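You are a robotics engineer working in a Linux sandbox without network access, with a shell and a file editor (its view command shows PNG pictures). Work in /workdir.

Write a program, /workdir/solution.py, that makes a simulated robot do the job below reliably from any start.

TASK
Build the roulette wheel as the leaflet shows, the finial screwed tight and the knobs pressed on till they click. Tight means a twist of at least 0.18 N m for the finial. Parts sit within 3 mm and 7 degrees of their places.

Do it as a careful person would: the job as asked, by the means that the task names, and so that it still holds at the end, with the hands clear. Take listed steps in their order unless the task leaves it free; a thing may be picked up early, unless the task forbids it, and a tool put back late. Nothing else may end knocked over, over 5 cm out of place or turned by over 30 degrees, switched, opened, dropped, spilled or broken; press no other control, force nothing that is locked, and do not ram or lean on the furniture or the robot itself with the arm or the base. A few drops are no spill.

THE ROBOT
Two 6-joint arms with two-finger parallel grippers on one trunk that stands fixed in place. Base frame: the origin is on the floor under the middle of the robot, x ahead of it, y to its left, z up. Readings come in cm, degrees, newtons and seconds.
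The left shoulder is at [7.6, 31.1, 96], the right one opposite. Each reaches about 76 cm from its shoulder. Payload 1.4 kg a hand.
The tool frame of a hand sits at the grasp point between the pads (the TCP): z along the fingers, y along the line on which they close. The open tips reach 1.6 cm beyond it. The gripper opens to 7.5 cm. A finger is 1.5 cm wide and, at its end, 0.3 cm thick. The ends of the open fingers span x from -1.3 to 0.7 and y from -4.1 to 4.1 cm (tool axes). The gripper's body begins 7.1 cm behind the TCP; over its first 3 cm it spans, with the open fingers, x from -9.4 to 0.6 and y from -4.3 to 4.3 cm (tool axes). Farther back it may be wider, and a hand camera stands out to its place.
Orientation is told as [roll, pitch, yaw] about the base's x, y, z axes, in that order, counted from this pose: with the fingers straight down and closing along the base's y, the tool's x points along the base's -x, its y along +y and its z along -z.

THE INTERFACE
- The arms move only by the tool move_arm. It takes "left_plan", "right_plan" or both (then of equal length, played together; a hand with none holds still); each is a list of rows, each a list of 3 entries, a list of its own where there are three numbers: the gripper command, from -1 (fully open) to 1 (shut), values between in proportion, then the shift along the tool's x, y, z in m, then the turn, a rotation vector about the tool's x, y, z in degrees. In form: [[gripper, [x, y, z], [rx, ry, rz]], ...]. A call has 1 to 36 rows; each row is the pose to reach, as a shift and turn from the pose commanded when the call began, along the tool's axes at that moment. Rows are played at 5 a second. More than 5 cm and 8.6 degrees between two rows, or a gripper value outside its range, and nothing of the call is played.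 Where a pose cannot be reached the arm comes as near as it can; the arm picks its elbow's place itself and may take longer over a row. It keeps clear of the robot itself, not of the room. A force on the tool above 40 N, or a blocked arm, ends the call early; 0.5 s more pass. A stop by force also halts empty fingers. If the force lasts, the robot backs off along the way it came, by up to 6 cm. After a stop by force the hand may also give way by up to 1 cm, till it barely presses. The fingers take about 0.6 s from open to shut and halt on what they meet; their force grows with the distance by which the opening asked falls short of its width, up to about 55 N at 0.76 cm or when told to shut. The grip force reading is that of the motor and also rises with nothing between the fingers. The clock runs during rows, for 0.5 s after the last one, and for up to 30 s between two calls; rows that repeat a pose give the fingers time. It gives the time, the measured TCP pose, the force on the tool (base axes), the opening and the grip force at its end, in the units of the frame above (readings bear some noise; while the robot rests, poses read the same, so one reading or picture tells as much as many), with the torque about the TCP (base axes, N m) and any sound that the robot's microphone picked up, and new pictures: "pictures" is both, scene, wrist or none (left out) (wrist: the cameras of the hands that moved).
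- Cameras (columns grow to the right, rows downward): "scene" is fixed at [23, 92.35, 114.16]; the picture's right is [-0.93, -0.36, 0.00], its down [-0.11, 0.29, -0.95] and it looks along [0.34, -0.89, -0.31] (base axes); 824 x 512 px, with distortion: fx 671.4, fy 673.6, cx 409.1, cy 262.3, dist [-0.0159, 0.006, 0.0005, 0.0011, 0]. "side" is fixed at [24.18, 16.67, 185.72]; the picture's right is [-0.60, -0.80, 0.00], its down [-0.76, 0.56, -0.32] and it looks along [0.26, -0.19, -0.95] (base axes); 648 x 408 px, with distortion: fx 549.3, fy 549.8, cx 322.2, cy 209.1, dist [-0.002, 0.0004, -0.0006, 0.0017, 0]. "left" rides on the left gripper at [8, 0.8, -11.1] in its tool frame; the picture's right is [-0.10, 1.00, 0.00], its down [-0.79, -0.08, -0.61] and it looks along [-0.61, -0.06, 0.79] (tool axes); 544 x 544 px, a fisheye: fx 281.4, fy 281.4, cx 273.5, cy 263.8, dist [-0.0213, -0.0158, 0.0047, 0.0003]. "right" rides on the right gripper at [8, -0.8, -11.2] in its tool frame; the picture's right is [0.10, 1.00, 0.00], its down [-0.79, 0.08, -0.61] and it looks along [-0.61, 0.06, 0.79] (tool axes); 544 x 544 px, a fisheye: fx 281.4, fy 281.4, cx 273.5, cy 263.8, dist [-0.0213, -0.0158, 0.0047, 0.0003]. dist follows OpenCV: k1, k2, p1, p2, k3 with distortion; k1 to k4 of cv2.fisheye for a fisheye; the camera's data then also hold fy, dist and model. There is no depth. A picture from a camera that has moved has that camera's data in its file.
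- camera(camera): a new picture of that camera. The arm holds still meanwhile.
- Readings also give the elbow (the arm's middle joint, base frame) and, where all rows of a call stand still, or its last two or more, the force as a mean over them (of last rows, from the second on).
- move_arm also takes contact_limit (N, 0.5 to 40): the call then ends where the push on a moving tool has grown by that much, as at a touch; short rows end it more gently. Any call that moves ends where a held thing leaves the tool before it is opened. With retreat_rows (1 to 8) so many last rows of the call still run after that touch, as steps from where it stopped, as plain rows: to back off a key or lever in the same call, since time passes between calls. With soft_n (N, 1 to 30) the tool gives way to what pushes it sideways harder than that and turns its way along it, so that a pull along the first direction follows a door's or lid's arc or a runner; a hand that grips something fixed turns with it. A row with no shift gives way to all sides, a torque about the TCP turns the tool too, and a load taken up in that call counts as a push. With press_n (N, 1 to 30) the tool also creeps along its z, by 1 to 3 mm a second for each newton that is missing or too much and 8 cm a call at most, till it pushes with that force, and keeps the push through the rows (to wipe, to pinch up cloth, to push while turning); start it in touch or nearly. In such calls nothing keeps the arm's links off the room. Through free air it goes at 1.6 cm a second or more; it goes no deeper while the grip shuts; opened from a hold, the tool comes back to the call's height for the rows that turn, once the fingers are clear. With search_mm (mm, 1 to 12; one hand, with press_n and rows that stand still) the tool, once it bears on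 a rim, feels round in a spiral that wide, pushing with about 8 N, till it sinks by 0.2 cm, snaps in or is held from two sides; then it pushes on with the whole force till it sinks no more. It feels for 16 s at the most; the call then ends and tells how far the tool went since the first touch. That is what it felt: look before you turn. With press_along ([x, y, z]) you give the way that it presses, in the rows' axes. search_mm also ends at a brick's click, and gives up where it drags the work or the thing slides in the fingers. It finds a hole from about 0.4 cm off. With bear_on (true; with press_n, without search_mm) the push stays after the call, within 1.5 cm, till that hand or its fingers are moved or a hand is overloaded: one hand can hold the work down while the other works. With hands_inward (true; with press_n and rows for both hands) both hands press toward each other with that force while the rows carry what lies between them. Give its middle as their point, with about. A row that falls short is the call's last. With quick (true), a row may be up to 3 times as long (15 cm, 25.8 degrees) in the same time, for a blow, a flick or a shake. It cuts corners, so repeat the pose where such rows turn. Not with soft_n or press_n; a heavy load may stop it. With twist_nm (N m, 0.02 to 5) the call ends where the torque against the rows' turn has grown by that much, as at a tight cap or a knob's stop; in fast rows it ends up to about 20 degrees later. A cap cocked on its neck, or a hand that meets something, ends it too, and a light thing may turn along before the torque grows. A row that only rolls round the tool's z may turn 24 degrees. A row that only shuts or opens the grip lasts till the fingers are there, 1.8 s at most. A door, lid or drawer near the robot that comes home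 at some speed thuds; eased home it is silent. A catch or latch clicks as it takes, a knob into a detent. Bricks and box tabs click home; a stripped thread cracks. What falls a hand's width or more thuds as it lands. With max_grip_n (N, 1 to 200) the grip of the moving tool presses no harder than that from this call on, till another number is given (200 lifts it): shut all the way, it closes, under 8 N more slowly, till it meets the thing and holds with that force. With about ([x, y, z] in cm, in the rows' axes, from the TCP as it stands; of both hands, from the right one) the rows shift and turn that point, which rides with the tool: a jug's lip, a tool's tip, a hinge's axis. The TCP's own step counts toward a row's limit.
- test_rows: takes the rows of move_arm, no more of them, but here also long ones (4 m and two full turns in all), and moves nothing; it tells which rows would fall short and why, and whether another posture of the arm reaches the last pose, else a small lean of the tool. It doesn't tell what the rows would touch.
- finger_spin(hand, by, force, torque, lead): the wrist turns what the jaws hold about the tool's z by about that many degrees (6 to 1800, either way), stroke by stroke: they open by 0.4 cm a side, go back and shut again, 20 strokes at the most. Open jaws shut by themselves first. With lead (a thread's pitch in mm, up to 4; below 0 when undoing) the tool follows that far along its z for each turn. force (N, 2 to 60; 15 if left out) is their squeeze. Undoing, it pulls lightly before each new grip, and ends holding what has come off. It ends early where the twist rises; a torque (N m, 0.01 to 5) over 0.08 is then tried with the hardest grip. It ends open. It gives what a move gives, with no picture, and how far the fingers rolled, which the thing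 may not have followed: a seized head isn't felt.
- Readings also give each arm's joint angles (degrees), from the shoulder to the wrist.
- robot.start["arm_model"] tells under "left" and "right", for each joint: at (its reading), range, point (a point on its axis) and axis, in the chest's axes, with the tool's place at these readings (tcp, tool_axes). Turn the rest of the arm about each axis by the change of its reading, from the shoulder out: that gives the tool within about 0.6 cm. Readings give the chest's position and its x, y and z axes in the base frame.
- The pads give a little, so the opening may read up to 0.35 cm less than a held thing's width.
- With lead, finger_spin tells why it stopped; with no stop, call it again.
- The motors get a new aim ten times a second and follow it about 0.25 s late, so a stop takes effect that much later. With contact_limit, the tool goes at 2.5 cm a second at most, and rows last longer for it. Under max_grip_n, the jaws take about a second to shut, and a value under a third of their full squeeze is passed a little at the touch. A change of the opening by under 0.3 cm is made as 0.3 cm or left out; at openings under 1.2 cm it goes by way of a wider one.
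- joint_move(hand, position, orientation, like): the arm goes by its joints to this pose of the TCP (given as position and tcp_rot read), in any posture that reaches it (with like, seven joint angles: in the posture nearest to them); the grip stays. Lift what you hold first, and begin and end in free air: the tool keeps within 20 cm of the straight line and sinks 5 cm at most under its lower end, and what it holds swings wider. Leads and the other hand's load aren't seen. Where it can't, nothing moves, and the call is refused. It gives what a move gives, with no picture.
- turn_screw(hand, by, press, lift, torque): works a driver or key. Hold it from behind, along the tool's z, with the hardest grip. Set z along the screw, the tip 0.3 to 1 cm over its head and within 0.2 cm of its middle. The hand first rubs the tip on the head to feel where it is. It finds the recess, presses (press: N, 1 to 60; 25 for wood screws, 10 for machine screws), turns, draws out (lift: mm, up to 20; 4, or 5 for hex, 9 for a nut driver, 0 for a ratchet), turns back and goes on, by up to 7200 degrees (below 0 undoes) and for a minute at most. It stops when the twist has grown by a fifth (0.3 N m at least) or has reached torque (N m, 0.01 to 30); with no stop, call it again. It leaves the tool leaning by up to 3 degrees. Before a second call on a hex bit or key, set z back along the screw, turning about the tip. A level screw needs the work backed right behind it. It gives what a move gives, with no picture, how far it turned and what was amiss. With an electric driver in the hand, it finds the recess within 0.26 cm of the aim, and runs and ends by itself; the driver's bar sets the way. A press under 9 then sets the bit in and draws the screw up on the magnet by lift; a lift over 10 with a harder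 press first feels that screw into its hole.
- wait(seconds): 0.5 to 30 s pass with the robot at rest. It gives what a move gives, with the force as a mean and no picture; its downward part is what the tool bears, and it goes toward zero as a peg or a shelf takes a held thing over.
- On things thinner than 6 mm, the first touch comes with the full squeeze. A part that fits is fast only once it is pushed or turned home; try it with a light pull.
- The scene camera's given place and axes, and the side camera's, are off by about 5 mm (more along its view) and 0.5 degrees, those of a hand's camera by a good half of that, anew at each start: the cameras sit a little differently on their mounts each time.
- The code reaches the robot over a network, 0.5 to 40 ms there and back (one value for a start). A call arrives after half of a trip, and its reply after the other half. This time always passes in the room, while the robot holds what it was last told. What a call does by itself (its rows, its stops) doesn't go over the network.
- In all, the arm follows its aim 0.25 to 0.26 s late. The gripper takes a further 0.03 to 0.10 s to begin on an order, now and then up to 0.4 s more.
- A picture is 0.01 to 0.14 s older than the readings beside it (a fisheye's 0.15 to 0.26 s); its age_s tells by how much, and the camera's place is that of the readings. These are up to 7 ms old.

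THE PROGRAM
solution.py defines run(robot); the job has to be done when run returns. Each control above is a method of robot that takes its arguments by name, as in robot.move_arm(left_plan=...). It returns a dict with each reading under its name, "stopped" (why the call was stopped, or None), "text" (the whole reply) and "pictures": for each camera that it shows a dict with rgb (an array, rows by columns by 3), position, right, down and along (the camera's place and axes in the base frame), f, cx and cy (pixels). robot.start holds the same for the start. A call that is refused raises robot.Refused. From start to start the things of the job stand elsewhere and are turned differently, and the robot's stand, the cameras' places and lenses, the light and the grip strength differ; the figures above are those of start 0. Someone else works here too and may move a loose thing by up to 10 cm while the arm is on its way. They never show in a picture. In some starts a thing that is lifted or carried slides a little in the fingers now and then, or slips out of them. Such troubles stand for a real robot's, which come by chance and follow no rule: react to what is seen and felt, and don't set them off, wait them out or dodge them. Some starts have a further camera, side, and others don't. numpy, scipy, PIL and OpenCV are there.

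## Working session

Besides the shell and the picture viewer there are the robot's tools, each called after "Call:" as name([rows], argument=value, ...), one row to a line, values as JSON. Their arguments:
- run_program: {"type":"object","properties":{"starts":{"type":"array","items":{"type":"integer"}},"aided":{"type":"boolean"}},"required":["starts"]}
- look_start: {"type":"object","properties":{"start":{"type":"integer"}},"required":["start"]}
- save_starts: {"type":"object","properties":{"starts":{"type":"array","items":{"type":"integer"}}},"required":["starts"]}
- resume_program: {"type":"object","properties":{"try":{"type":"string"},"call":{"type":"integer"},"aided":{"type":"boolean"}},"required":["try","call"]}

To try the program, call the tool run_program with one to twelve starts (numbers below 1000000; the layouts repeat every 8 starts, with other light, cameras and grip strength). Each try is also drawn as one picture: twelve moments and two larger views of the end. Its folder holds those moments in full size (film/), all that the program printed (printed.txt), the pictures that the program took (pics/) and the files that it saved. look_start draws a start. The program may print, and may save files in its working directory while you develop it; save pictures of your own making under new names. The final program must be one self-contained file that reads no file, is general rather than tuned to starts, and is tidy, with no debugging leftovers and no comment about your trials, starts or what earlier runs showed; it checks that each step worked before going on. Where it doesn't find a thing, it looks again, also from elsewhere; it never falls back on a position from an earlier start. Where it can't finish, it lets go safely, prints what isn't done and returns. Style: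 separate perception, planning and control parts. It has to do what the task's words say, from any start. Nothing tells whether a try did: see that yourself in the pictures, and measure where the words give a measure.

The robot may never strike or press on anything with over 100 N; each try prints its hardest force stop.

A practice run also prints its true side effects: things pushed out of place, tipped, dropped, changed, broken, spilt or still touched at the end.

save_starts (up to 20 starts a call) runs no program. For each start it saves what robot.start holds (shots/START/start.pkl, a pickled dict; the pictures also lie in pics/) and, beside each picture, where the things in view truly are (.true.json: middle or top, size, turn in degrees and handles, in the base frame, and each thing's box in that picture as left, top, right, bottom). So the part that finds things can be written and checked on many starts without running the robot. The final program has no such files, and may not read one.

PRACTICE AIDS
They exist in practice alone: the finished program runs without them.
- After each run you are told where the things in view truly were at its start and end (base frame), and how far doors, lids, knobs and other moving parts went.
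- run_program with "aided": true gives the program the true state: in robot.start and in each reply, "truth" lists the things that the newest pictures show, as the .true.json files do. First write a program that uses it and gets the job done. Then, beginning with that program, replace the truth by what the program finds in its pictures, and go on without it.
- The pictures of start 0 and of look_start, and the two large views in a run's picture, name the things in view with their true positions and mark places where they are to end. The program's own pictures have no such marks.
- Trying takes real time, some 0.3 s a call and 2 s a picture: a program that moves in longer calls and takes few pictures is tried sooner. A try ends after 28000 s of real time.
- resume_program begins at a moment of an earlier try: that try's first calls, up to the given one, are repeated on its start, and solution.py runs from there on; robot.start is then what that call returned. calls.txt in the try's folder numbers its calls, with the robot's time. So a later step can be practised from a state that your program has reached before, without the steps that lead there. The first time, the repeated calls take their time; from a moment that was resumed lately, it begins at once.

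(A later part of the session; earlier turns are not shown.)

```bash
cd /workdir; cat src/30_vision* src/35_calib*
```

```text
# ======================================================================================
# Perception
# ======================================================================================

class View:
    """A picture of a hand's fisheye camera; pose is where that camera is believed to be."""

    ORIENTATIONS = 8

    def __init__(self, picture, pose):
        self.rgb, self.pose = picture["rgb"], pose
        self.focal = np.array([picture["f"], picture.get("fy", picture["f"])])
        self.centre = np.array([picture["cx"], picture["cy"]])
        self.lens = np.array(picture["dist"], float)
        self.hand, self.blockers, self.cloth = None, [], None

    @property
    def eye(self):
        return self.pose[:3, 3]

    def _bend(self, angle):
        square = np.minimum(angle * angle, 2.5)
        return 1 + square * (self.lens[0] + square * (self.lens[1] + square * (self.lens[2] + square * self.lens[3])))

    def project(self, points):
        local = localise(self.pose, points)
        across = np.hypot(local[..., 0], local[..., 1]) + 1e-12
        angle = np.arctan2(across, local[..., 2])
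        return local[..., :2] * (angle * self._bend(angle) / across)[..., None] * self.focal + self.centre

    def rays(self, pixels):
        offset = (np.asarray(pixels, float) - self.centre) / self.focal
        bent = np.linalg.norm(offset, axis=-1) + 1e-12
        angle = bent
        for _ in range(6):
            angle = bent / self._bend(angle)
        local = np.concatenate([offset * (np.sin(angle) / bent)[..., None], np.cos(angle)[..., None]], axis=-1)
        return local @ self.pose[:3, :3].T

    def on_level(self, pixels, height):
        rays = self.rays(pixels)
        return self.eye + rays * ((height - self.eye[2]) / np.minimum(rays[..., 2], -0.02))[..., None]

    def shows(self, points, blockers=()):
        """Which points lie in the picture, above the hand's body and behind no blocker."""
        pixels = self.project(points)
        offset = pixels - self.centre
        seen = (np.linalg.norm(offset, axis=1) < 1.02 * self.focal[0]) & (offset[:, 1] < 0.3 * self.focal[1])
        seen &= (pixels > 4).all(axis=1) & (pixels[:, 0] < self.rgb.shape[1] - 5)
        for shape, pose, margin in itertools.chain(self.blockers, blockers):
            if seen.any():
                seen[seen] = ~shape.cuts(localise(pose, points[seen]), localise(pose, self.eye), margin)
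        return seen

    @cached_property
    def tones(self):
        """Lightness, redness and yellowness, each relative to the brightness round about."""
        smooth = cv2.GaussianBlur(self.rgb.astype(np.float32), (0, 0), 0.6)
        mix = np.float32([[1 / 3, 1 / 3, 1 / 3], [1.5, -1.5, 0], [0.75, 0.75, -1.5]])
        return cv2.transform(smooth, mix), cv2.GaussianBlur(smooth.mean(axis=2), (0, 0), 3) + 12

    @cached_property
    def edge_maps(self):
        """For each orientation, how surely an edge with that normal passes by each pixel."""
        tones, level = self.tones
        across, down = (cv2.Sobel(tones, cv2.CV_32F, *order, scale=1 / 8) / level[..., None]
                        for order in ((1, 0), (0, 1)))
        uneven, skew = (across ** 2 - down ** 2).sum(axis=2), 2 * (across * down).sum(axis=2)
        uneven, skew = (cv2.GaussianBlur(part, (0, 0), 0.7) for part in (uneven, skew))
        size = np.hypot(uneven, skew) + 1e-9
        strength = size / (size + 0.05 ** 2)
        strength *= np.sqrt(size / cv2.dilate(size, np.ones((5, 5), np.uint8)))
        angles = np.arange(self.ORIENTATIONS) * 2 * math.pi / self.ORIENTATIONS
        return np.float32([strength * np.maximum((uneven * math.cos(a) + skew * math.sin(a)) / size, 0) ** 3
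                           for a in angles])

    @cached_property
    def hues(self):
        """Red and blue relative to green, and green itself, all as logarithms."""
        logs = np.log(cv2.GaussianBlur(self.rgb.astype(np.float32), (0, 0), 0.9) + 8)
        return cv2.transform(logs, np.float32([[1, -1, 0], [0, -1, 1], [0, 1, 0]]))

    @cached_property
    def oddness(self):
        """From 0 to 1, how unlike the table top round about each pixel is."""
        coarse = cv2.resize(self.hues, None, fx=0.25, fy=0.25, interpolation=cv2.INTER_AREA)
        usual = np.float32([*self.cloth, 0])
        for _ in range(4):
            like = np.exp(-np.square(coarse[..., :2] - usual[:2]).sum(axis=2, keepdims=True) / 0.012) + 1e-12
            usual = (like * coarse).sum(axis=(0, 1)) / like.sum()
            usual[:2] = np.clip(usual[:2], self.cloth - 0.08, self.cloth + 0.08)
        like = np.exp(-np.square(coarse[..., :2] - usual[:2]).sum(axis=2) / 0.025)
        local = cv2.GaussianBlur(like[..., None] * coarse, (0, 0), 5) + 0.02 * usual
        local /= cv2.GaussianBlur(like, (0, 0), 5)[..., None] + 0.02
        local[..., :2] = np.clip(local[..., :2], usual[:2] - 0.07, usual[:2] + 0.07)
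        change = self.hues - cv2.resize(local, self.hues.shape[1::-1])
        far = np.square(change[..., :2] / 0.13).sum(axis=2) + np.square(np.maximum(change[..., 2], 0) / 0.35)
        return far ** 2 / (1 + far ** 2)

    def crossings(self, pixels, normals, steps, reach):
        """The offsets and strengths of the four strongest edges along each normal."""
        pace = 0.5 if reach < 6 else 1.0
        offsets = np.arange(-reach - 1, reach + 1.01, pace)
        line = pixels[:, None] + normals[:, None] * offsets[:, None]
        sideways = 1.2 * normals[:, None, ::-1] * (-1, 1)
        tones, level = self.tones
        profile = sum(sample(tones, line + k * sideways) for k in (-1, 0, 1)) / 3
        slope = (profile[:, 2:] - profile[:, :-2]) / (2 * pace)
        strength = np.linalg.norm(slope, axis=2) * ((slope * steps[:, None]).sum(axis=2) >= 0)
        before, peak, after = strength[:, :-2], strength[:, 1:-1], strength[:, 2:]
        places = offsets[2:-2] + pace * 0.5 * (before - after) / np.minimum(before - 2 * peak + after, -1e-9)
        peak = peak * ((peak > before) & (peak >= after)) / sample(level, line[:, 2:-2])
        best = np.argsort(-peak, axis=1)[:, :4]
        return np.take_along_axis(places, best, 1), np.take_along_axis(peak, best, 1)


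def sample(image, pixels, blend=cv2.INTER_CUBIC):
    pixels = pixels.astype(np.float32)
    return cv2.remap(image, pixels[..., 0], pixels[..., 1], blend, borderMode=cv2.BORDER_REPLICATE)


class Outline:
    """The edges of a shape at a pose as they would show in a view."""

    def __init__(self, view, shape, pose, blockers=()):
        spacing = 3.0 * length(view.eye - pose[:3, 3]) / view.focal[0]
        rows = shape.edges(localise(pose, view.eye), spacing)
        points = carry(pose, rows[:, :3])
        seen = view.shows(points, blockers)
        self.share = seen.mean()
        self.view, self.pose, self.rows, self.points = view, pose, rows[seen], points[seen]
        self.pixels = view.project(self.points)
        tangents = unit(view.project(self.points + 0.01 * self.rows[:, 3:6] @ pose[:3, :3].T) - self.pixels)
        self.normals = tangents[:, ::-1] * (-1, 1)

    def __len__(self):
        return len(self.points)

    def slopes(self):
        """How each pixel moves with a nudge of the pose: an array of points x 2 x 6."""
        by_shift = np.stack([self.view.project(self.points + 1e-3 * axis) - self.pixels for axis in np.eye(3)], 2) * 1e3
        lever = (self.points - self.pose[:3, 3])[:, None]
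        return np.concatenate([by_shift, np.cross(lever, by_shift)], axis=2)

    def best_shift(self, reach):
        """The shift in the picture at which the outline lies best on edges, and how well."""
        maps = self.view.edge_maps
        count, rows, columns = maps.shape
        kinds = np.round(np.arctan2(self.normals[:, 1], self.normals[:, 0]) / math.pi * count).astype(int) % count
        total = np.zeros((2 * reach + 1,) * 2, np.float32)
        for kind, (u, v) in zip(kinds, np.round(self.pixels).astype(int) - reach):
            patch = maps[kind, max(v, 0):v + len(total), max(u, 0):u + len(total)]
            top, left = max(-v, 0), max(-u, 0)
            total[top:top + patch.shape[0], left:left + patch.shape[1]] += patch
        total = cv2.GaussianBlur(total, (0, 0), 0.8) / len(self)
        offsets = np.arange(-reach, reach + 1)
        total *= 1 - 0.1 * (offsets ** 2 + offsets[:, None] ** 2) / reach ** 2
        v, u = np.unravel_index(total.argmax(), total.shape)
        return np.array([u - reach, v - reach], float), float(total[v, u])


@dataclass
class Match:
    """A shape fitted to a picture. score is the share of its visible edges that were found."""
    pose: np.ndarray
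    score: float = 0.0
    share: float = 0.0
    information: np.ndarray = field(default_factory=lambda: np.zeros((6, 6)))
    outline: Outline = None
    weights: np.ndarray = None
    errors: np.ndarray = None


def search(view, shape, pose, doubt, blockers=(), yaws=(0.0,)):
    """Slides and turns the outline over the picture, as far as the doubt allows."""
    best = Match(pose)
    for yaw in yaws:
        outline = Outline(view, shape, nudged(pose, [0, 0, 0, 0, 0, yaw]), blockers)
        if len(outline) < 8:
            continue
        slope = outline.slopes().mean(axis=0)[:, :3]
        blur = slope @ doubt[:3, :3] @ slope.T
        shift, score = outline.best_shift(int(np.clip(2.5 * math.sqrt(np.linalg.eigvalsh(blur)[1]), 3, 70)))
        if score > best.score:
            best = Match(shifted(outline.pose, doubt[:3, :3] @ slope.T @ np.linalg.solve(blur, shift)), score)
    return best


def refine(view, shape, pose, doubt, blockers=(), expected=None, reaches=(5, 3, 2)):
    """Draws the outline onto the nearest edges; the doubt is about the expected pose."""
    expected = pose if expected is None else expected
    prior = np.linalg.inv(doubt)
    for reach in reaches:
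        outline = Outline(view, shape, pose, blockers)
        if len(outline) < 8:
            return Match(pose)
        slopes = np.einsum("nk,nkj->nj", outline.normals, outline.slopes())
        offsets, strengths = view.crossings(outline.pixels, outline.normals, outline.rows[:, 6:], reach)
        trust = strengths ** 2.5 / (strengths ** 2 + 0.05 ** 2) / np.sqrt(strengths.max(axis=1, keepdims=True) + 1e-9)
        pull, step = prior @ step_between(pose, expected), np.zeros(6)
        for width in np.geomspace(0.5 * reach, max(0.6, 0.2 * reach), 8):
            errors = offsets - (slopes @ step)[:, None]
            weights = trust * np.exp(-0.5 * (errors / width) ** 2)
            weights /= weights.sum(axis=1, keepdims=True) + 0.15
            weighted = slopes.T * (0.6 / width ** 2)
            information = (weighted * weights.sum(axis=1)) @ slopes
            step = np.linalg.solve(information + prior, weighted @ (weights * offsets).sum(axis=1) + pull)
        pose = nudged(pose, step)
    found = weights.sum(axis=1)
    errors = (weights * offsets).sum(axis=1) / (found + 1e-9)
    return Match(pose, float(found.mean() / 0.87), outline.share, information, outline, found, errors)


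def locate(view, shape, expected, doubt, blockers=(), yaws=(0.0,)):
    rough = search(view, shape, expected, doubt, blockers, yaws)
    return refine(view, shape, rough.pose, doubt, blockers, expected) if rough.score else rough
# ---- where the hands truly are -------------------------------------------------------

class ArmModel:
    """Turns an arm's readings into the true pose of its hand and camera, and back."""

    # Joint offsets, joint gains, sag of three joints, three link lengths, tool shift, base shift.
    DEVIATIONS = np.concatenate([[3 * DEG] * 6, [0.007] * 6, [0.6 * DEG] * 3, [0.008] * 3, [0.1] * 3, [0.2] * 3])

    def __init__(self, base, mount, lens):
        self.base, self.mount, self.lens = base, mount, lens
        self.errors = np.zeros(len(self.DEVIATIONS))
        self.cloth = None

    def hand(self, joints, errors=None):
        offsets, gains, sag, stretch, tool, base = np.split(self.errors if errors is None else errors,
                                                            (6, 12, 15, 18, 21))
        true = joints + offsets + gains * joints
        true[1:4] += sag * (math.sin(joints[1]), math.cos(joints[1] + joints[2]), math.cos(joints[1:4].sum()))
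        *points, axes = arm_points(self.base + base, true)
        return frame(points[-1] + stretch @ np.diff(points, axis=0) + axes @ (HAND_OFFSET + tool), axes)

    def joints(self, pose):
        """The readings at which the hand is truly at a pose; None if it is out of reach."""
        wanted = joints = joints_for(self.base, pose)
        for _ in range(3):
            reached = None if joints is None else joints_for(self.base, self.hand(joints))
            if reached is None:
                return None
            joints = joints + wanted - reached
        return joints

    def strain(self, pose, force, point):
        """The give of the joints when the hand, at a pose, pushes on a point with a force in N."""
        joints = self.joints(pose)
        start = self.hand(joints)
        slopes = np.array([step_between(start, self.hand(joints + 1e-5 * axis)) for axis in np.eye(6)]) * 1e5
        return slopes @ np.r_[force, np.cross(point - pose[:3, 3], force) / 100] / 100 / STIFFNESS

    def strength(self, pose, point):
        """How hard the hand can press down on a point before the robot takes the arm for blocked."""
        joints = self.joints(pose)
        aim = self.hand(joints + self.strain(pose, -10 * UP, point))
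        return 10 * MOST_GIVE / length(aim[:3, 3] - pose[:3, 3])

    def sight_fingers(self, shots):
        """Finds the camera's true place on the hand from pictures of the fingers."""
        doubt = spread(0.35, 0.35, 0.25 * DEG, 0.25 * DEG)
        prior = np.linalg.inv(doubt)
        matches = [locate(View(shot.picture, self.mount), FingerLines(shot.gap), np.eye(4), doubt) for shot in shots]
        matches = [match for match in matches if match.score > 0.55]
        if not matches:
            raise Trouble("a hand camera does not show its fingers")
        steps = np.array([step_between(np.eye(4), match.pose) for match in matches])
        usual = np.argsort(np.linalg.norm(steps - np.median(steps, axis=0), axis=1))[:max(1, len(steps) * 4 // 5)]
        total = prior + sum(matches[k].information for k in usual)
        step = np.linalg.solve(total, sum((matches[k].information + prior) @ steps[k] for k in usual))
        self.mount = inverse(nudged(np.eye(4), step)) @ self.mount


@dataclass
class Shot:
    """A picture with the readings beside it."""
    model: ArmModel
    picture: dict
    joints: np.ndarray
    gap: float
    load: tuple = None

    def view(self, past_load=True):
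        """The picture at the camera's true pose; what the hand holds may count as hiding what is behind it."""
        hand = self.model.hand(self.joints)
        view = View(self.picture, hand @ self.model.mount)
        view.hand, view.blockers = hand, [(fingers(self.gap), hand, 0.08), (PLATE, np.eye(4), 0.5)]
        if self.load and past_load:
            view.blockers.append((self.load[0], hand @ self.load[1], 0.08))
        view.cloth = self.model.cloth
        return view


class Sighting:
    """The bowl as one shot shows it, relative to the hand."""

    NOISE = spread(0.06, 0.04, 0.12 * DEG, 0.16 * DEG)

    def __init__(self, shot, view, match):
        self.model, self.joints = shot.model, shot.joints
        self.hand_in_bowl = inverse(match.pose) @ view.hand
        to_hand = np.eye(6)
        to_hand[:3, 3:] = np.cross(np.eye(3), view.hand[:3, 3] - match.pose[:3, 3]).T
        own = np.linalg.inv(match.information / 5 + np.linalg.inv(spread(3, 3, 0.2, 0.2)))
        self.weight = np.linalg.inv(np.linalg.cholesky(to_hand @ own @ to_hand.T + self.NOISE))
        self.bowl = match.pose


@dataclass
class Calibration:
    errors: dict
    bowls: list
    misfits: list
    cost: float


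def calibrate(sightings, stands):
    """Fits the arms' errors so that the bowl stands still and level.

    stands numbers, for each sighting, the place where the bowl then stood. Gives the errors
    of each arm, the bowl's pose at each stand, and how badly each sighting fits.
    """
    models = list(dict.fromkeys(sighting.model for sighting in sightings))
    size, deviations = len(ArmModel.DEVIATIONS), ArmModel.DEVIATIONS
    first = [sightings[stands.index(stand)].bowl for stand in range(max(stands) + 1)]
    values = np.concatenate([model.errors / deviations for model in models]
                            + [[*bowl[:2, 3], yaw_of(bowl)] for bowl in first] + [[first[0][2, 3]]])
    free = size * len(models)
    prior = np.where(np.arange(len(values)) < free, 1.0, 1e-6)

    def misfit(sighting, own):
        hand = sighting.model.hand(sighting.joints, own[:size] * deviations)
        x, y, yaw, height = own[size:]
        seen = yaw_of(sighting.bowl)
        bowl = upright((x, y, height), seen + wrapped(yaw - seen, 90 * DEG))
        return sighting.weight @ step_between(hand, bowl @ sighting.hand_in_bowl)

    for attempt in range(4):
        normal, pull, misfits = np.diag(prior), -prior * values * (prior == 1), []
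        for sighting, stand in zip(sightings, stands):
            used = np.r_[size * models.index(sighting.model) + np.arange(size), free + 3 * stand + np.arange(3), -1]
            errors = misfit(sighting, values[used])
            slopes = np.array([misfit(sighting, values[used] + 1e-4 * axis) - errors for axis in np.eye(len(used))]) * 1e4
            weight = 1 / (1 + errors @ errors / 25) if attempt else 1
            normal[np.ix_(used, used)] += weight * slopes @ slopes.T
            pull[used] -= weight * slopes @ errors
            misfits.append(length(errors))
        values = values + np.linalg.solve(normal, pull)
    bowls = [upright((x, y, values[-1]), yaw) for x, y, yaw in values[free:-1].reshape(-1, 3)]
    errors = {model: values[size * k:size * (k + 1)] * deviations for k, model in enumerate(models)}
    cost = values[:free] @ values[:free] + 25 * np.log1p(np.square(misfits) / 25).sum()
    return Calibration(errors, bowls, misfits, cost)


def calibrate_allowing_a_move(sightings):
    """As calibrate; if the sightings disagree, the bowl may have been moved between two of them."""
    count = len(sightings)
    still = calibrate(sightings, [0] * count)
    if max(still.misfits) < 6:
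        return still
    moved = [calibrate(sightings, [0] * first + [1] * (count - first)) for first in range(1, count)]
    return min([still] + moved, key=lambda result: result.cost + 20 * len(result.bowls))


# ---- finding the bowl ----------------------------------------------------------------

def spot_bowl(view):
    """Seeks the bowl's light ring anywhere in a view, at any depth; gives its rough pose."""
    half, pace = 150, 0.012
    steps = np.arange(-half, half + 1) * pace
    rays = np.dstack([*np.meshgrid(steps, steps), -np.ones((len(steps),) * 2)])
    points = view.eye + 30 * rays
    seen = view.shows(points[::3, ::3].reshape(-1, 3)).reshape(points[::3, ::3].shape[:2]).astype(np.uint8)
    seen = cv2.erode(cv2.resize(seen, rays.shape[:2]), np.ones((5, 5), np.uint8))
    tones, level = (sample(image, view.project(points), cv2.INTER_LINEAR) for image in view.tones)
    warmth = cv2.GaussianBlur((tones[..., 0] + 0.7 * tones[..., 2]) / (level + 10), (0, 0), 1)
    slopes = [cv2.Sobel(warmth, cv2.CV_32F, *order, scale=1 / 8) for order in ((1, 0), (0, 1))]
    slopes = [part * seen / (np.hypot(*slopes) + 0.04) for part in slopes]
    best = (0.0, None)
    for depth in np.geomspace(17, 48, 28):
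        inner, outer = 9.37 / (depth + 0.45) / pace, 12.66 / depth / pace
        x, y = np.meshgrid(*[np.arange(-int(outer) - 3, int(outer) + 4, dtype=np.float32)] * 2)
        radius = np.hypot(x, y) + 1e-6
        rings = (np.exp(-(radius - inner) ** 2 / 3) / inner - np.exp(-(radius - outer) ** 2 / 3) / outer) / (38 * radius)
        score = sum(cv2.filter2D(part, -1, (rings * axis).astype(np.float32), borderType=cv2.BORDER_CONSTANT)
                    for part, axis in zip(slopes, (x, y)))
        at = np.unravel_index(score.argmax(), score.shape)
        if score[at] > best[0]:
            best = (score[at], upright(view.eye + depth * rays[at] - 4.03 * UP))
    return best


def fit_bowl(view, filled, expected, doubt, blockers=(), yaw_known=True):
    """Fits the bowl by its rings first and then by its slots, of which some may be filled."""
    slots, whole = bowl_shapes(filled)
    rough = search(view, BOWL, expected, doubt, blockers)
    pose = refine(view, BOWL, rough.pose, doubt, blockers, expected, (10, 5, 3)).pose
    turns = np.arange(-6, 7, 1.5) if yaw_known else np.arange(-45, 45, 1.5)
    outlines = [Outline(view, slots, pose @ upright((0, 0, 0), turn * DEG), blockers) for turn in turns]
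    pose = max(outlines, key=lambda outline: outline.best_shift(2)[1] if len(outline) else 0).pose
    return refine(view, whole, pose, doubt, blockers, reaches=(4, 2.5, 2))


def sight_bowl(shot, expected=None, filled=()):
    """The bowl in a shot, near where it is expected or else anywhere; None if it does not show well."""
    view, doubt = shot.view(), spread(1.5, 1.5, 4 * DEG, 0.5)
    yaw = 0.0 if expected is None else yaw_of(expected)
    for pose in [expected, None][expected is None:]:
        pose = spot_bowl(view)[1] if pose is None else pose
        if pose is not None:
            match = fit_bowl(view, filled, upright(pose[:3, 3], yaw), doubt, yaw_known=False)
            near = length(view.eye - match.pose[:3, 3]) < 60
            if match.score > 0.75 and match.share > 0.3 and near and tilt_of(match.pose) < 11 * DEG:
                return Sighting(shot, view, match)
    return None
```

```bash
cd /workdir; cat src/50_space* src/52_grasps* src/53_wheel* src/55_views*
```

```text
# ======================================================================================
# Planning
# ======================================================================================

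def hand_yaw(pose):
    return heading(pose[:3, 1]) - math.pi / 2


def arc_between(base, start, end):
    """Poses from start to end round an arm's base; a load that is upright at both ends stays so."""
    def polar(pose):
        out = pose[:3, 3] - base
        swing = heading(out - pose[:3, :3] @ HAND_OFFSET)
        yaw = swing + wrapped(hand_yaw(pose) - swing)
        return np.array([heading(out), length(out[:2]), out[2], yaw]), rot_z(-yaw) @ pose[:3, :3]

    (first, first_axes), (last, last_axes) = polar(start), polar(end)
    tipping, change = rotation_vector(last_axes @ first_axes.T), last - first
    travel = length([change[0] * max(first[1], last[1]), change[1], change[2]])
    count = 1 + int(max(travel / 1.5, math.hypot(change[3], length(tipping)) / (6 * DEG)))
    poses = []
    for part in np.arange(1, count + 1) / count:
        swing, out, up, yaw = first + part * change
        poses.append(frame(base + out * direction(swing) + up * UP, rot_z(yaw) @ rotation(part * tipping) @ first_axes))
    return poses


def line_between(start, end, pace=1.0, turn=5 * DEG):
    step = step_between(start, end)
    count = 1 + int(max(length(step[:3]) / pace, length(step[3:]) / turn))
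    return [nudged(start, step * k / count) for k in range(1, count)] + [end]


def body_balls(model, joints, gap):
    hand = hand_balls(round(gap, 1))
    return np.vstack([np.c_[carry(model.hand(joints), hand[:, :3]), hand[:, 3]], arm_balls(model.base, joints)])


def ball_gap(first, second):
    return (np.linalg.norm(first[:, None, :3] - second[:, :3], axis=2) - first[:, 3:] - second[:, 3]).min()


class Space:
    """What one arm has to keep clear of: the table, the things, the robot's plate and, on a route, the other arm.

    It may come close to the things that go with the one that it works on, and touch those in without.
    """

    def __init__(self, world, arm, working_on=None, without=(), floor=0.0, margin=0.5):
        self.arm, self.model, self.table = arm, arm.model, world.height + floor
        self.obstacles = [(thing.kind.shape, thing.pose, -0.08 if working_on and thing.root is working_on.root else margin)
                          for thing in world.things if thing not in without]
        self.other_arm = None

    def joints(self, pose, reserve=0.0):
        """The joint angles for a pose, if they keep a reserve from their limits."""
        joints = self.model.joints(pose)
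        if joints is None or (joints < JOINT_LOW + reserve * np.array([1, 1, 3, 1, 1, 1])).any():
            return None
        return joints if (joints <= JOINT_HIGH - reserve).all() else None

    def room(self, pose, gap, grip=None, reserve=0.0):
        """The least clearance with the hand at a pose."""
        joints = self.joints(pose, reserve)
        if joints is None:
            return -np.inf
        balls = body_balls(self.model, joints, gap)
        load = carry(pose @ grip.pose, grip.kind.shape.corners) if grip else np.zeros((0, 3))
        centres, radii = np.vstack([balls[:, :3], load]), np.r_[balls[:, 3], np.zeros(len(load))]
        least = min(3.0, (centres[:, 2] - radii).min() - self.table, self.plate_room(pose, joints, centres, radii))
        for shape, place, margin in self.obstacles:
            if length(place[:3, 3] - pose[:3, 3]) < shape.extent + 22:
                local = localise(place, centres)
                near = np.linalg.norm(local, axis=1) - radii < shape.extent + least + margin
                if near.any():
                    least = min(least, (shape.distance(local[near]) - radii[near]).min() - margin)
        return least if self.other_arm is None else min(least, ball_gap(balls[balls[:, 3] > 0.3], self.other_arm) - 1)

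    def plate_room(self, pose, joints, centres, radii):
        """The robot holds off from its own shoulder plate, going by its readings and by open fingers."""
        if pose[0, 3] > 34:
            return np.inf
        hand = hand_balls(OPEN)
        as_read = PLATE.distance(carry(tool_pose(self.model.base, joints), hand[:, :3])) - hand[:, 3]
        return min((PLATE.distance(centres) - radii).min(), as_read.min()) - 0.5

    def highest(self, pose, rise):
        """A pose raised by as much of a rise as the joints allow."""
        while rise > 0.5 and self.joints(raised(pose, rise), 1.5 * DEG) is None:
            rise -= 0.25
        return raised(pose, rise)

    def route(self, start, end, gap, grip=None):
        """A way that rises, swings over and comes down, high enough to pass over small things."""
        other = self.arm.other
        self.other_arm = body_balls(other.model, other.joints, other.gap)
        rooms = [self.room(pose, gap, grip) for pose in (start, end)]
        if rooms[1] == -np.inf:
            raise Trouble("a place is out of reach")

        def free(path, wanted):
            """Near an end that is itself tight, a way may be about as tight."""
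            return all(self.room(pose, gap, grip) >= min(wanted, *(
                max(room, -3) - 0.25 + 0.25 * apart(pose, tight) for tight, room in zip((start, end), rooms)))
                for pose in path[::-1])

        def high(pose):
            return (pose @ grip.pose)[2, 3] > self.table + 4.4 if grip else pose[2, 3] > self.table + 8.5

        for wanted, any_height in ((1.5, apart(start, end) < 4), (1.5, True), (0.8, True), (0.3, True)):
            ups, downs = ([next((path for path in self.climbs(pose, rise)
                                 if (any_height or high(path[-1])) and free(path, wanted)), None)
                           for rise in (0, 2, 4, 7, 11, 16)] for pose in (start, end))
            pairs = [(up, down) for up in ups for down in downs if up and down]
            for up, down in sorted(pairs, key=lambda pair: pair[0][-1][2, 3] + pair[1][-1][2, 3]):
                over = arc_between(self.model.base, up[-1], down[-1])
                if free(over[::5], wanted) and free(over, wanted):
                    return up[1:] + over + down[-2::-1]
        raise Trouble("there is no free way for the arm")

    def climbs(self, pose, rise):
        """Ways up from a pose: straight, or drawing in or leaning out where the wrist has no more play."""
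        if not rise:
            yield [pose]
            return
        out = direction(heading(pose[:3, 3] - self.model.base))
        for shift, lean in ((0, 0), (-3, 0), (3, 0), (0, 10), (-6, 10), (0, 22)):
            first = raised(pose, min(rise, 2))
            top = nudged(pose, np.r_[rise * UP + shift * out, lean * DEG * np.cross(out, UP)])
            yield [pose] + line_between(pose, first) + line_between(first, top)
# ---- how to hold a part, and by which arm ----------------------------------------------

LEANS = np.array([10, 5, 15, 0, 20, 25, -5, 30, -10, 35, -15, 40, -20, 45, -25, 50, -30, 55]) * DEG
FAIR_COST, KNOB_PUSH = 6.0, 20.0


def grasp_pose(kind, place, yaw, lean):
    """The hand round a part that stands upright at a place."""
    along = 0.3 * np.clip(lean / (30 * DEG), -1, 1)
    axes = hand_axes(yaw, lean)
    height = kind.tip_height + (FINGER_FRONT - abs(along)) * abs(math.sin(lean))
    return frame(place[:3, 3] + height * UP - axes @ (along, 0, FINGER_TIP), axes)


def lean_cost(lean):
    return (abs(lean - 10 * DEG) / (20 * DEG)) ** 1.5


@dataclass
class Grasp:
    """How an arm holds a part at one place."""
    arm: "Arm"
    thing: Thing
    yaw: float
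    lean: float
    cost: float = 0.0


class Reach:
    """The best grasp of one arm for each lean, at a part that is to be taken or a place that is to get one."""

    def __init__(self, world, arm, thing, margin=0.5):
        self.thing, self.kind, self.known = thing, thing.kind, {}
        self.space = Space(world, arm, thing, without=[thing], margin=margin)
        self.seat = thing not in world.things and thing.root is world.bowl
        keyed = thing in world.things or thing.kind is A_DEFLECTOR
        self.yaws = [yaw_of(thing.pose) + turn for turn in self.kind.grip_turns if keyed]
        self.yaws = self.yaws or heading(thing.point - arm.model.base) + np.arange(-120, 121, 15) * DEG

    def __getitem__(self, lean):
        if lean not in self.known:
            grasps = [Grasp(self.space.arm, self.thing, yaw, lean, self.posture_cost(yaw, lean)) for yaw in self.yaws]
            grasps = sorted((grasp for grasp in grasps if grasp.cost < np.inf), key=lambda grasp: grasp.cost)
            self.known[lean] = next(filter(self.is_clear, grasps), Grasp(self.space.arm, self.thing, 0, lean, np.inf))
        return self.known[lean]

    def best(self, count=1):
        grasps = []
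        for lean in LEANS:
            if len(grasps) < count or lean_cost(lean) < grasps[count - 1].cost:
                grasps = sorted(grasps + [self[lean]], key=lambda grasp: grasp.cost)
        return [grasp for grasp in grasps[:count] if grasp.cost < np.inf]

    def posture_cost(self, yaw, lean):
        model, point = self.space.model, self.thing.point
        pose = grasp_pose(self.kind, self.thing.pose, yaw, lean)
        joints = self.space.joints(pose, 3 * DEG)
        if joints is None:
            return np.inf
        play = np.minimum(joints - JOINT_LOW, JOINT_HIGH - joints) / np.array([10, 10, 35, 8, 15, 15]) / DEG
        hidden = PLATE.cuts(point[None] + self.kind.tip_height * UP, carry(raised(pose, 3), model.mount[:3, 3]), 1.2)[0]
        cost = lean_cost(lean) + 0.3 * joints[5] ** 2 + 2 * np.square(np.maximum(0, 1 - play)).sum() + 3 * hidden
        if self.seat and self.kind is A_KNOB:
            strength = model.strength(pose, point)
            cost += max(0, 28 - strength) / 4 if strength > KNOB_PUSH else np.inf
        return cost

    def is_clear(self, grasp):
        pose = grasp_pose(self.kind, self.thing.pose, grasp.yaw, grasp.lean)
        rise = self.kind.entry + 1 if self.seat else 2
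        return (self.space.room(pose, self.kind.opening) >= 0
                and self.space.room(raised(pose, rise), self.kind.opening, reserve=2 * DEG) >= 0)


@dataclass
class Carry:
    take: Grasp = None
    put: Grasp = None
    cost: float = np.inf


def cheapest(carries):
    return min(carries, key=lambda item: item.cost, default=Carry())


def direct_carry(source, target):
    best = Carry()
    for lean in LEANS:
        if 2 * lean_cost(lean) < best.cost and source[lean].cost < best.cost:
            best = cheapest([best, Carry(source[lean], target[lean], source[lean].cost + target[lean].cost)])
    return best


def bare_places(world, kind, arms, near, count):
    """Places on the bare table where a part can stand for a while, well within the reach of some arms."""
    table, wanted = world.table, kind.shape.corners[:, :2].max() + 1.5
    free = cv2.distanceTransform((table.top & (table.bare | table.under(BOWL, world.bowl.pose, 2))).astype(np.uint8),
                                 cv2.DIST_L2, 3) * table.PACE
    points = table.points[::8, ::8][free[::8, ::8] > wanted]
    room = np.min([thing.kind.shape.distance(localise(thing.pose, points + 0.5 * UP)) for thing in world.things], axis=0)
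    room = np.minimum(room, points[:, 0] - 20) - wanted
    points, room = points[room > 0.5], room[room > 0.5]
    costs = sum(np.square(np.linalg.norm(points - arm.model.base, axis=1) - 47) for arm in arms) / 40
    costs += np.linalg.norm(points - near, axis=1) / 20 + np.maximum(0, 5 - room)
    chosen = []
    for point in points[np.argsort(costs)]:
        if len(chosen) < count and all(length(point - other) > 5 for other in chosen):
            chosen.append(point)
    return [Thing(kind, upright(point)) for point in chosen]


def staged_carry(world, source, target):
    """The first leg of a carry by way of the table, where the part is gripped anew or changes hands."""
    takes, puts, best = source.best(4), target.best(3), Carry()
    arms = source.space.arm, target.space.arm
    for place in bare_places(world, source.kind, arms, target.thing.point, 5) if takes and puts else ():
        there, again = (Reach(world, arm, place) for arm in arms)
        first = cheapest(Carry(take, there[take.lean], take.cost + 0.3 * there[take.lean].cost) for take in takes)
        onward = min(put.cost + again[put.lean].cost for put in puts)
        best = cheapest([best, Carry(first.take, first.put, first.cost + onward + 2.5)])
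    return best


def plan_carry(world, arms, kind, margin):
    """How to bring a loose part of a kind to a seat, or at least nearer to one."""
    sources = [Reach(world, arm, part, margin) for arm in arms for part in world.loose(kind)]
    targets = [Reach(world, arm, seat, margin) for arm in arms for seat in world.open_seats(kind)]
    sources, targets = ([reach for reach in group if reach.best()] for group in (sources, targets))
    each = [cheapest(direct_carry(source, target) for source in sources if source.space.arm is target.space.arm)
            for target in targets]
    fair = [item for item in each if item.cost < FAIR_COST]
    if kind is A_DEFLECTOR:
        return max(fair, key=lambda item: item.put.cost) if fair else cheapest(each)
    if fair or not sources or not targets:
        return cheapest(each)
    source, target = (min(group, key=lambda reach: reach.best()[0].cost) for group in (sources, targets))
    return cheapest(each + [staged_carry(world, source, target)])


def plan_put(world, arm, seats):
    """Where an arm can put the part that it holds: the best of some seats, or None."""
    grasps = [Reach(world, arm, seat, 0.2)[arm.grip.lean] for seat in seats]
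    return min((grasp for grasp in grasps if grasp.cost < np.inf), key=lambda grasp: grasp.cost, default=None)
# ---- moving the bowl -------------------------------------------------------------------

RIM_OPENING, WORKING_REACH, HELPING_REACH, CLEAR_OF_PLATE = 4.5, 52.5, 69.0, 25.5


def rim_pose(bowl, bearing, way):
    """The hand astride the bowl's rim at a bearing, facing one way or the other along it."""
    axes = rotation(19 * DEG * np.cross(UP, direction(bearing))) @ hand_axes(bearing + way * 90 * DEG)
    return frame(bowl[:3, 3] + 14.1 * direction(bearing) + 4.4 * UP - axes @ (0, 0, FINGER_TIP), axes)


@dataclass
class Shift:
    """An arm takes the rim at a bearing and brings the bowl to a goal."""
    arm: "Arm"
    bearing: float
    way: int
    goal: np.ndarray


def slots_awkwardness(arm, seats):
    """For a pose of the bowl: how many of some slots would be too far or too near for an arm, and by how much."""
    def awkwardness(bowl):
        total = 0.0
        for seat in seats:
            pose = bowl @ seat.place
            out = min(length((pose[:3, 3] - hand_axes(yaw_of(pose) + turn, 22 * DEG) @ HAND_OFFSET - arm.model.base)[:2])
                      for turn in A_DEFLECTOR.grip_turns)
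            excess = max(0, out - 47, CLEAR_OF_PLATE - pose[0, 3])
            total += min(excess, 1) + 0.1 * excess
        return total
    return awkwardness


def middle_awkwardness(worker):
    """For a pose of the bowl: how much too far its middle would be for a working arm and for its helper."""
    def awkwardness(bowl):
        near, far = (length((bowl[:3, 3] - arm.model.base)[:2]) for arm in (worker, worker.other))
        return max(0, near - WORKING_REACH + 3) + 0.7 * max(0, far - HELPING_REACH + 6)
    return awkwardness


def middle_is_handy(world, arms):
    near, far = sorted(length((world.bowl.point - arm.model.base)[:2]) for arm in arms)
    return near < WORKING_REACH and far < HELPING_REACH


def bowl_places(world):
    """Where the bowl can be slid to in a straight line, staying on the table and clear of all else."""
    steps = np.array([(x, y, 0) for x in np.arange(-12, 12.1, 1) for y in np.arange(-12, 12.1, 1) if x * x + y * y < 150])
    ways = world.bowl.point + steps[:, None] * np.array([0, 0.35, 0.7, 1])[:, None]
    others = [thing for thing in world.things if thing.root is not world.bowl]
    rooms = [thing.kind.shape.distance(localise(thing.pose, ways + 0.5 * UP)) - 15.2 - (3 if thing.kind.width else 2)
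             for thing in others] + [ways[..., 0] - 32.5]
    clear = np.all([room >= np.minimum(0, room[:, :1] - 0.1) for room in rooms], axis=(0, 2))
    ring = ring_edge(14.0, 0, 4)[:, :3]
    return ways[clear & (world.table.carries(ways[:, -1:] + ring).all(axis=1) | ~steps.any(axis=1)), -1]


def plan_shift(world, arms, awkwardness, turns):
    """One stroke on the rim that makes the bowl's pose as little awkward as can be; None if none helps."""
    start = world.bowl.pose
    goals = [(awkwardness(goal) + 0.08 * apart(goal, start) + 0.1 * abs(turn), goal)
             for place in bowl_places(world) for turn in turns for goal in [upright(place, yaw_of(start) + turn)]]
    goals = sorted((item for item in goals if item[0] < awkwardness(start) - 0.3), key=lambda item: item[0])
    holds = []
    for arm in arms:
        before, during = (Space(world, arm, world.bowl, without) for without in ([world.bowl], world.wheel))
        for bearing, way in itertools.product(np.arange(0, 360, 7.5) * DEG, (-1, 1)):
            pose = rim_pose(start, bearing, way)
            if min(before.room(raised(pose, rise), RIM_OPENING, reserve=4 * DEG) for rise in (0, 3)) > 0.15:
                holds.append((during, bearing, way, inverse(start) @ pose))
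    for _, goal in goals[:600]:
        found = []
        for space, bearing, way, hold in holds:
            if joints_for(space.model.base, goal @ hold) is not None:
                path = [pose @ hold for pose in line_between(start, goal, 4, 20 * DEG)][::-1] + [raised(goal @ hold, 3)]
                if all(space.room(pose, RIM_OPENING, reserve=4 * DEG) > 0.8 for pose in path):
                    joints = np.array([space.joints(pose) for pose in (path[0], start @ hold)])
                    found.append((np.minimum(joints - JOINT_LOW, JOINT_HIGH - joints).min(), Shift(space.arm, bearing, way, goal)))
        if found:
            return max(found, key=lambda item: item[0])[1]
    return None


# ---- turning the finial ----------------------------------------------------------------

@dataclass
class Stroke:
    """A clockwise turn of a hand round the finial, from the yaw first down to last."""
    arm: "Arm"
    lean: float
    first: float
    last: float

    @property
    def span(self):
        return self.first - self.last


def free_yaws(world, arm, finial, lean):
    """The longest run of yaws, from high to low, at which an arm can hold the finial."""
    space, runs = Space(world, arm, finial, without=[finial]), [[]]
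    for yaw in heading(finial.point - arm.model.base) + np.arange(100, -101, -10) * DEG:
        pose = grasp_pose(A_FINIAL, finial.pose, yaw, lean)
        if space.room(pose, A_FINIAL.opening, reserve=4 * DEG) > 0.1 and space.joints(raised(pose, 2.5), 2 * DEG) is not None:
            runs[-1].append(yaw)
        else:
            runs.append([])
    return max(runs, key=len)


def plan_stroke(world, arms, finial, wanted):
    """The stroke that comes nearest to a wanted span, with the hand as upright as may be."""
    found = []
    for arm, lean in itertools.product(arms, LEANS[:8]):
        yaws = free_yaws(world, arm, finial, lean)
        if len(yaws) > 2:
            span, middle = min(wanted, yaws[0] - yaws[-1]), (yaws[0] + yaws[-1]) / 2
            far = length((finial.point - arm.model.base)[:2])
            found.append((span / wanted - 0.25 * lean_cost(lean) - 0.01 * far,
                          Stroke(arm, lean, middle + span / 2, middle - span / 2)))
    if not found:
        raise Trouble("no arm can turn the finial")
    return max(found, key=lambda item: item[0])[1]


def plan_spin(world, arms):
    """How far to spin the rotor clockwise so that an empty pin faces the nearer arm; 0 if there is no need."""
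    arm = min(arms, key=lambda arm: length(world.bowl.point - arm.model.base))
    seats = world.open_seats(A_KNOB)
    if any(grasp.cost < 2 for seat in seats for grasp in Reach(world, arm, seat).best()):
        return 0.0
    facing = heading(arm.model.base - world.bowl.point)
    angle = min((heading(seat.point - world.bowl.point) - facing + 25 * DEG) % (2 * math.pi) for seat in seats) - 25 * DEG
    return angle if angle > 25 * DEG else 0.0


def rotor_tipped(rotor, toward, angle=ROTOR_PLAY):
    """How the rotor and all on it move when it is pressed down at a point off its middle."""
    out = direction(heading(toward - rotor.point))
    pivot = rotor.point + ROTOR_PIVOT * out
    return frame(pivot, rotation(angle * np.cross(UP, out))) @ frame(-pivot)


@dataclass
class Brake:
    """The helper's shut finger tips on a point of the rotor's rim, and the stroke that clears them."""
    pose: np.ndarray
    point: np.ndarray
    strength: float
    stroke: Stroke


def plan_brakes(world, stroke, finial):
    """Ways for the other hand to hold the rotor still while the finial is tightened, the best first."""
    worker, helper, rotor, span = stroke.arm, stroke.arm.other, finial.on, 5
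    space = Space(world, helper, rotor)
    yaws = free_yaws(world, worker, finial, stroke.lean)
    span = min(span, len(yaws) - 1)
    sweep = [body_balls(worker.model, worker.model.joints(grasp_pose(A_FINIAL, finial.pose, yaw, stroke.lean)), OPEN)
             for yaw in yaws]
    tips = np.array([(x, y, FINGER_TIP) for x in (finger_slant(FINGER_TIP), FINGER_FRONT) for y in (-0.33, 0.33)])
    found = []
    for swing, roll, lean in itertools.product((0, -25, 25, -50, 50), (-90, -45, 0, 45, 90), range(5, 46, 5)):
        point = rotor.point + 8 * direction(heading(helper.model.base - rotor.point) + swing * DEG) + 1.35 * UP
        axes = hand_axes(heading(point - helper.model.base), lean * DEG) @ rot_z(roll * DEG)
        pose = frame(point - axes @ tips[np.argsort(tips @ axes[2])[:2]].mean(axis=0), axes)
        if min(space.room(raised(pose, rise), 0, reserve=3.5 * DEG) for rise in (0.7, 3)) > 0.4:
            balls = body_balls(helper.model, helper.model.joints(pose), OPEN)
            gaps = [ball_gap(balls, other) for other in sweep]
            gap, first = max((min(min(gaps[k:k + span + 1]), 4) - 0.01 * abs(2 * k + span + 1 - len(yaws)), k)
                             for k in range(len(yaws) - span))
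            if gap > 0.8:
                strength = helper.model.strength(pose, point)
                found.append((min(strength, 14) + 0.8 * gap - 0.02 * lean,
                              Brake(pose, point, strength, Stroke(worker, stroke.lean, yaws[first], yaws[first + span]))))
                note("brake", swing, roll, lean, gap, strength, found[-1][0]) if found[-1][0] >= max(f[0] for f in found) else 0
    return [brake for _, brake in sorted(found, key=lambda item: -item[0])]
# ---- where to look from ----------------------------------------------------------------

def polar_pose(base, swing, reach, height, yaw=0.0, lean=0.0):
    """A hand pose by its bearing and distance from an arm's base; yaw counts from that bearing."""
    return frame(base + reach * direction(swing) + height * UP, hand_axes(swing + yaw, lean))


def parking_pose(base, lean):
    return polar_pose(base, np.sign(base[1]) * 40 * DEG, 27 + max(0, 30 * lean), 3, 0, lean)


def survey_poses(base, attempt):
    """High poses from which one hand's camera sees its half of the table; other ones at each attempt."""
    inward, aside = -np.sign(base[1]), (0, 12, -12)[attempt % 3]
    return [polar_pose(base, inward * (swing + aside) * DEG, reach, height, inward * (yaw - 2 * aside) * DEG, lean * DEG)
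            for swing, reach, height, yaw, lean in
            ((-40, 32, 2, 0, 3), (-5, 42, 4, 0, 15), (0, 25, 0, 0, 0), (38, 42, 2, -10, 12), (48, 32, 0, -45, 0))]


def calibration_poses(space, bowl, count):
    """Postures, as unlike each other as can be, from which the camera sees much of the bowl."""
    base, random = space.model.base, np.random.default_rng(0)
    ring = carry(bowl, [slot[:3, 3] for slot in SLOTS])
    far = length((bowl[:3, 3] - base)[:2])
    view, found = View(space.model.lens, None), []
    for _ in range(1500):
        pose = polar_pose(base, heading(bowl[:3, 3] - base) + random.uniform(-0.8, 0.8), random.uniform(20, min(far + 6, 60)),
                          bowl[2, 3] - base[2] + random.uniform(16, 25), random.uniform(-1.2, 1.2), random.uniform(-0.2, 0.8))
        view.pose, view.blockers = pose @ space.model.mount, [(fingers(OPEN), pose, 0), (PLATE, np.eye(4), 0)]
        distance = length(view.eye - bowl[:3, 3])
        if distance < 46 and view.eye[2] - bowl[2, 3] > 0.55 * distance and view.shows(ring).sum() >= 6:
            if space.room(pose, OPEN, reserve=8 * DEG) > 2.5:
                found.append((distance, pose))
    found = [pose for _, pose in sorted(found, key=lambda item: item[0])[:max(20, len(found) // 2)]]
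    joints = np.array([space.model.joints(pose) for pose in found]).reshape(-1, 6) * (1, 1.5, 1.5, 1, 1.3, 0.6)
    chosen = [0] if found else []
    while 0 < len(chosen) < min(count, len(found)):
        chosen.append(np.linalg.norm(joints[:, None] - joints[chosen], axis=2).min(axis=1).argmax())
    return sorted((found[k] for k in chosen), key=hand_yaw)


def close_poses(space, thing, count):
    """Poses from which the camera sees a thing from nearby, from unlike directions."""
    random, view, found = np.random.default_rng(0), View(space.model.lens, None), []
    corners = carry(thing.pose, thing.kind.shape.corners)
    for _ in range(1500):
        yaw = heading(thing.point - space.model.base) + random.uniform(-1.9, 1.9)
        place = thing.point + random.uniform((-7, -7, 3), (7, 7, 8)) + thing.kind.height * UP
        pose = frame(place, hand_axes(yaw, random.uniform(-0.4, 0.9)))
        view.pose, view.blockers = pose @ space.model.mount, [(fingers(OPEN), pose, 0.5), (PLATE, np.eye(4), 1.2)]
        if len(found) < 60 and space.joints(pose, 4 * DEG) is not None and view.shows(corners).mean() > 0.95:
            if space.room(pose, OPEN) > 1.2:
                found.append((view.eye - thing.point, pose))
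    found = sorted(found, key=lambda item: length(item[0]))[:30]
    sights, chosen = unit(np.array([sight for sight, _ in found]).reshape(-1, 3)), [0] if found else []
    while 0 < len(chosen) < min(count, len(found)):
        chosen.append(np.linalg.norm(sights[:, None] - sights[chosen], axis=2).min(axis=1).argmax())
    return [found[k][1] for k in chosen]
```

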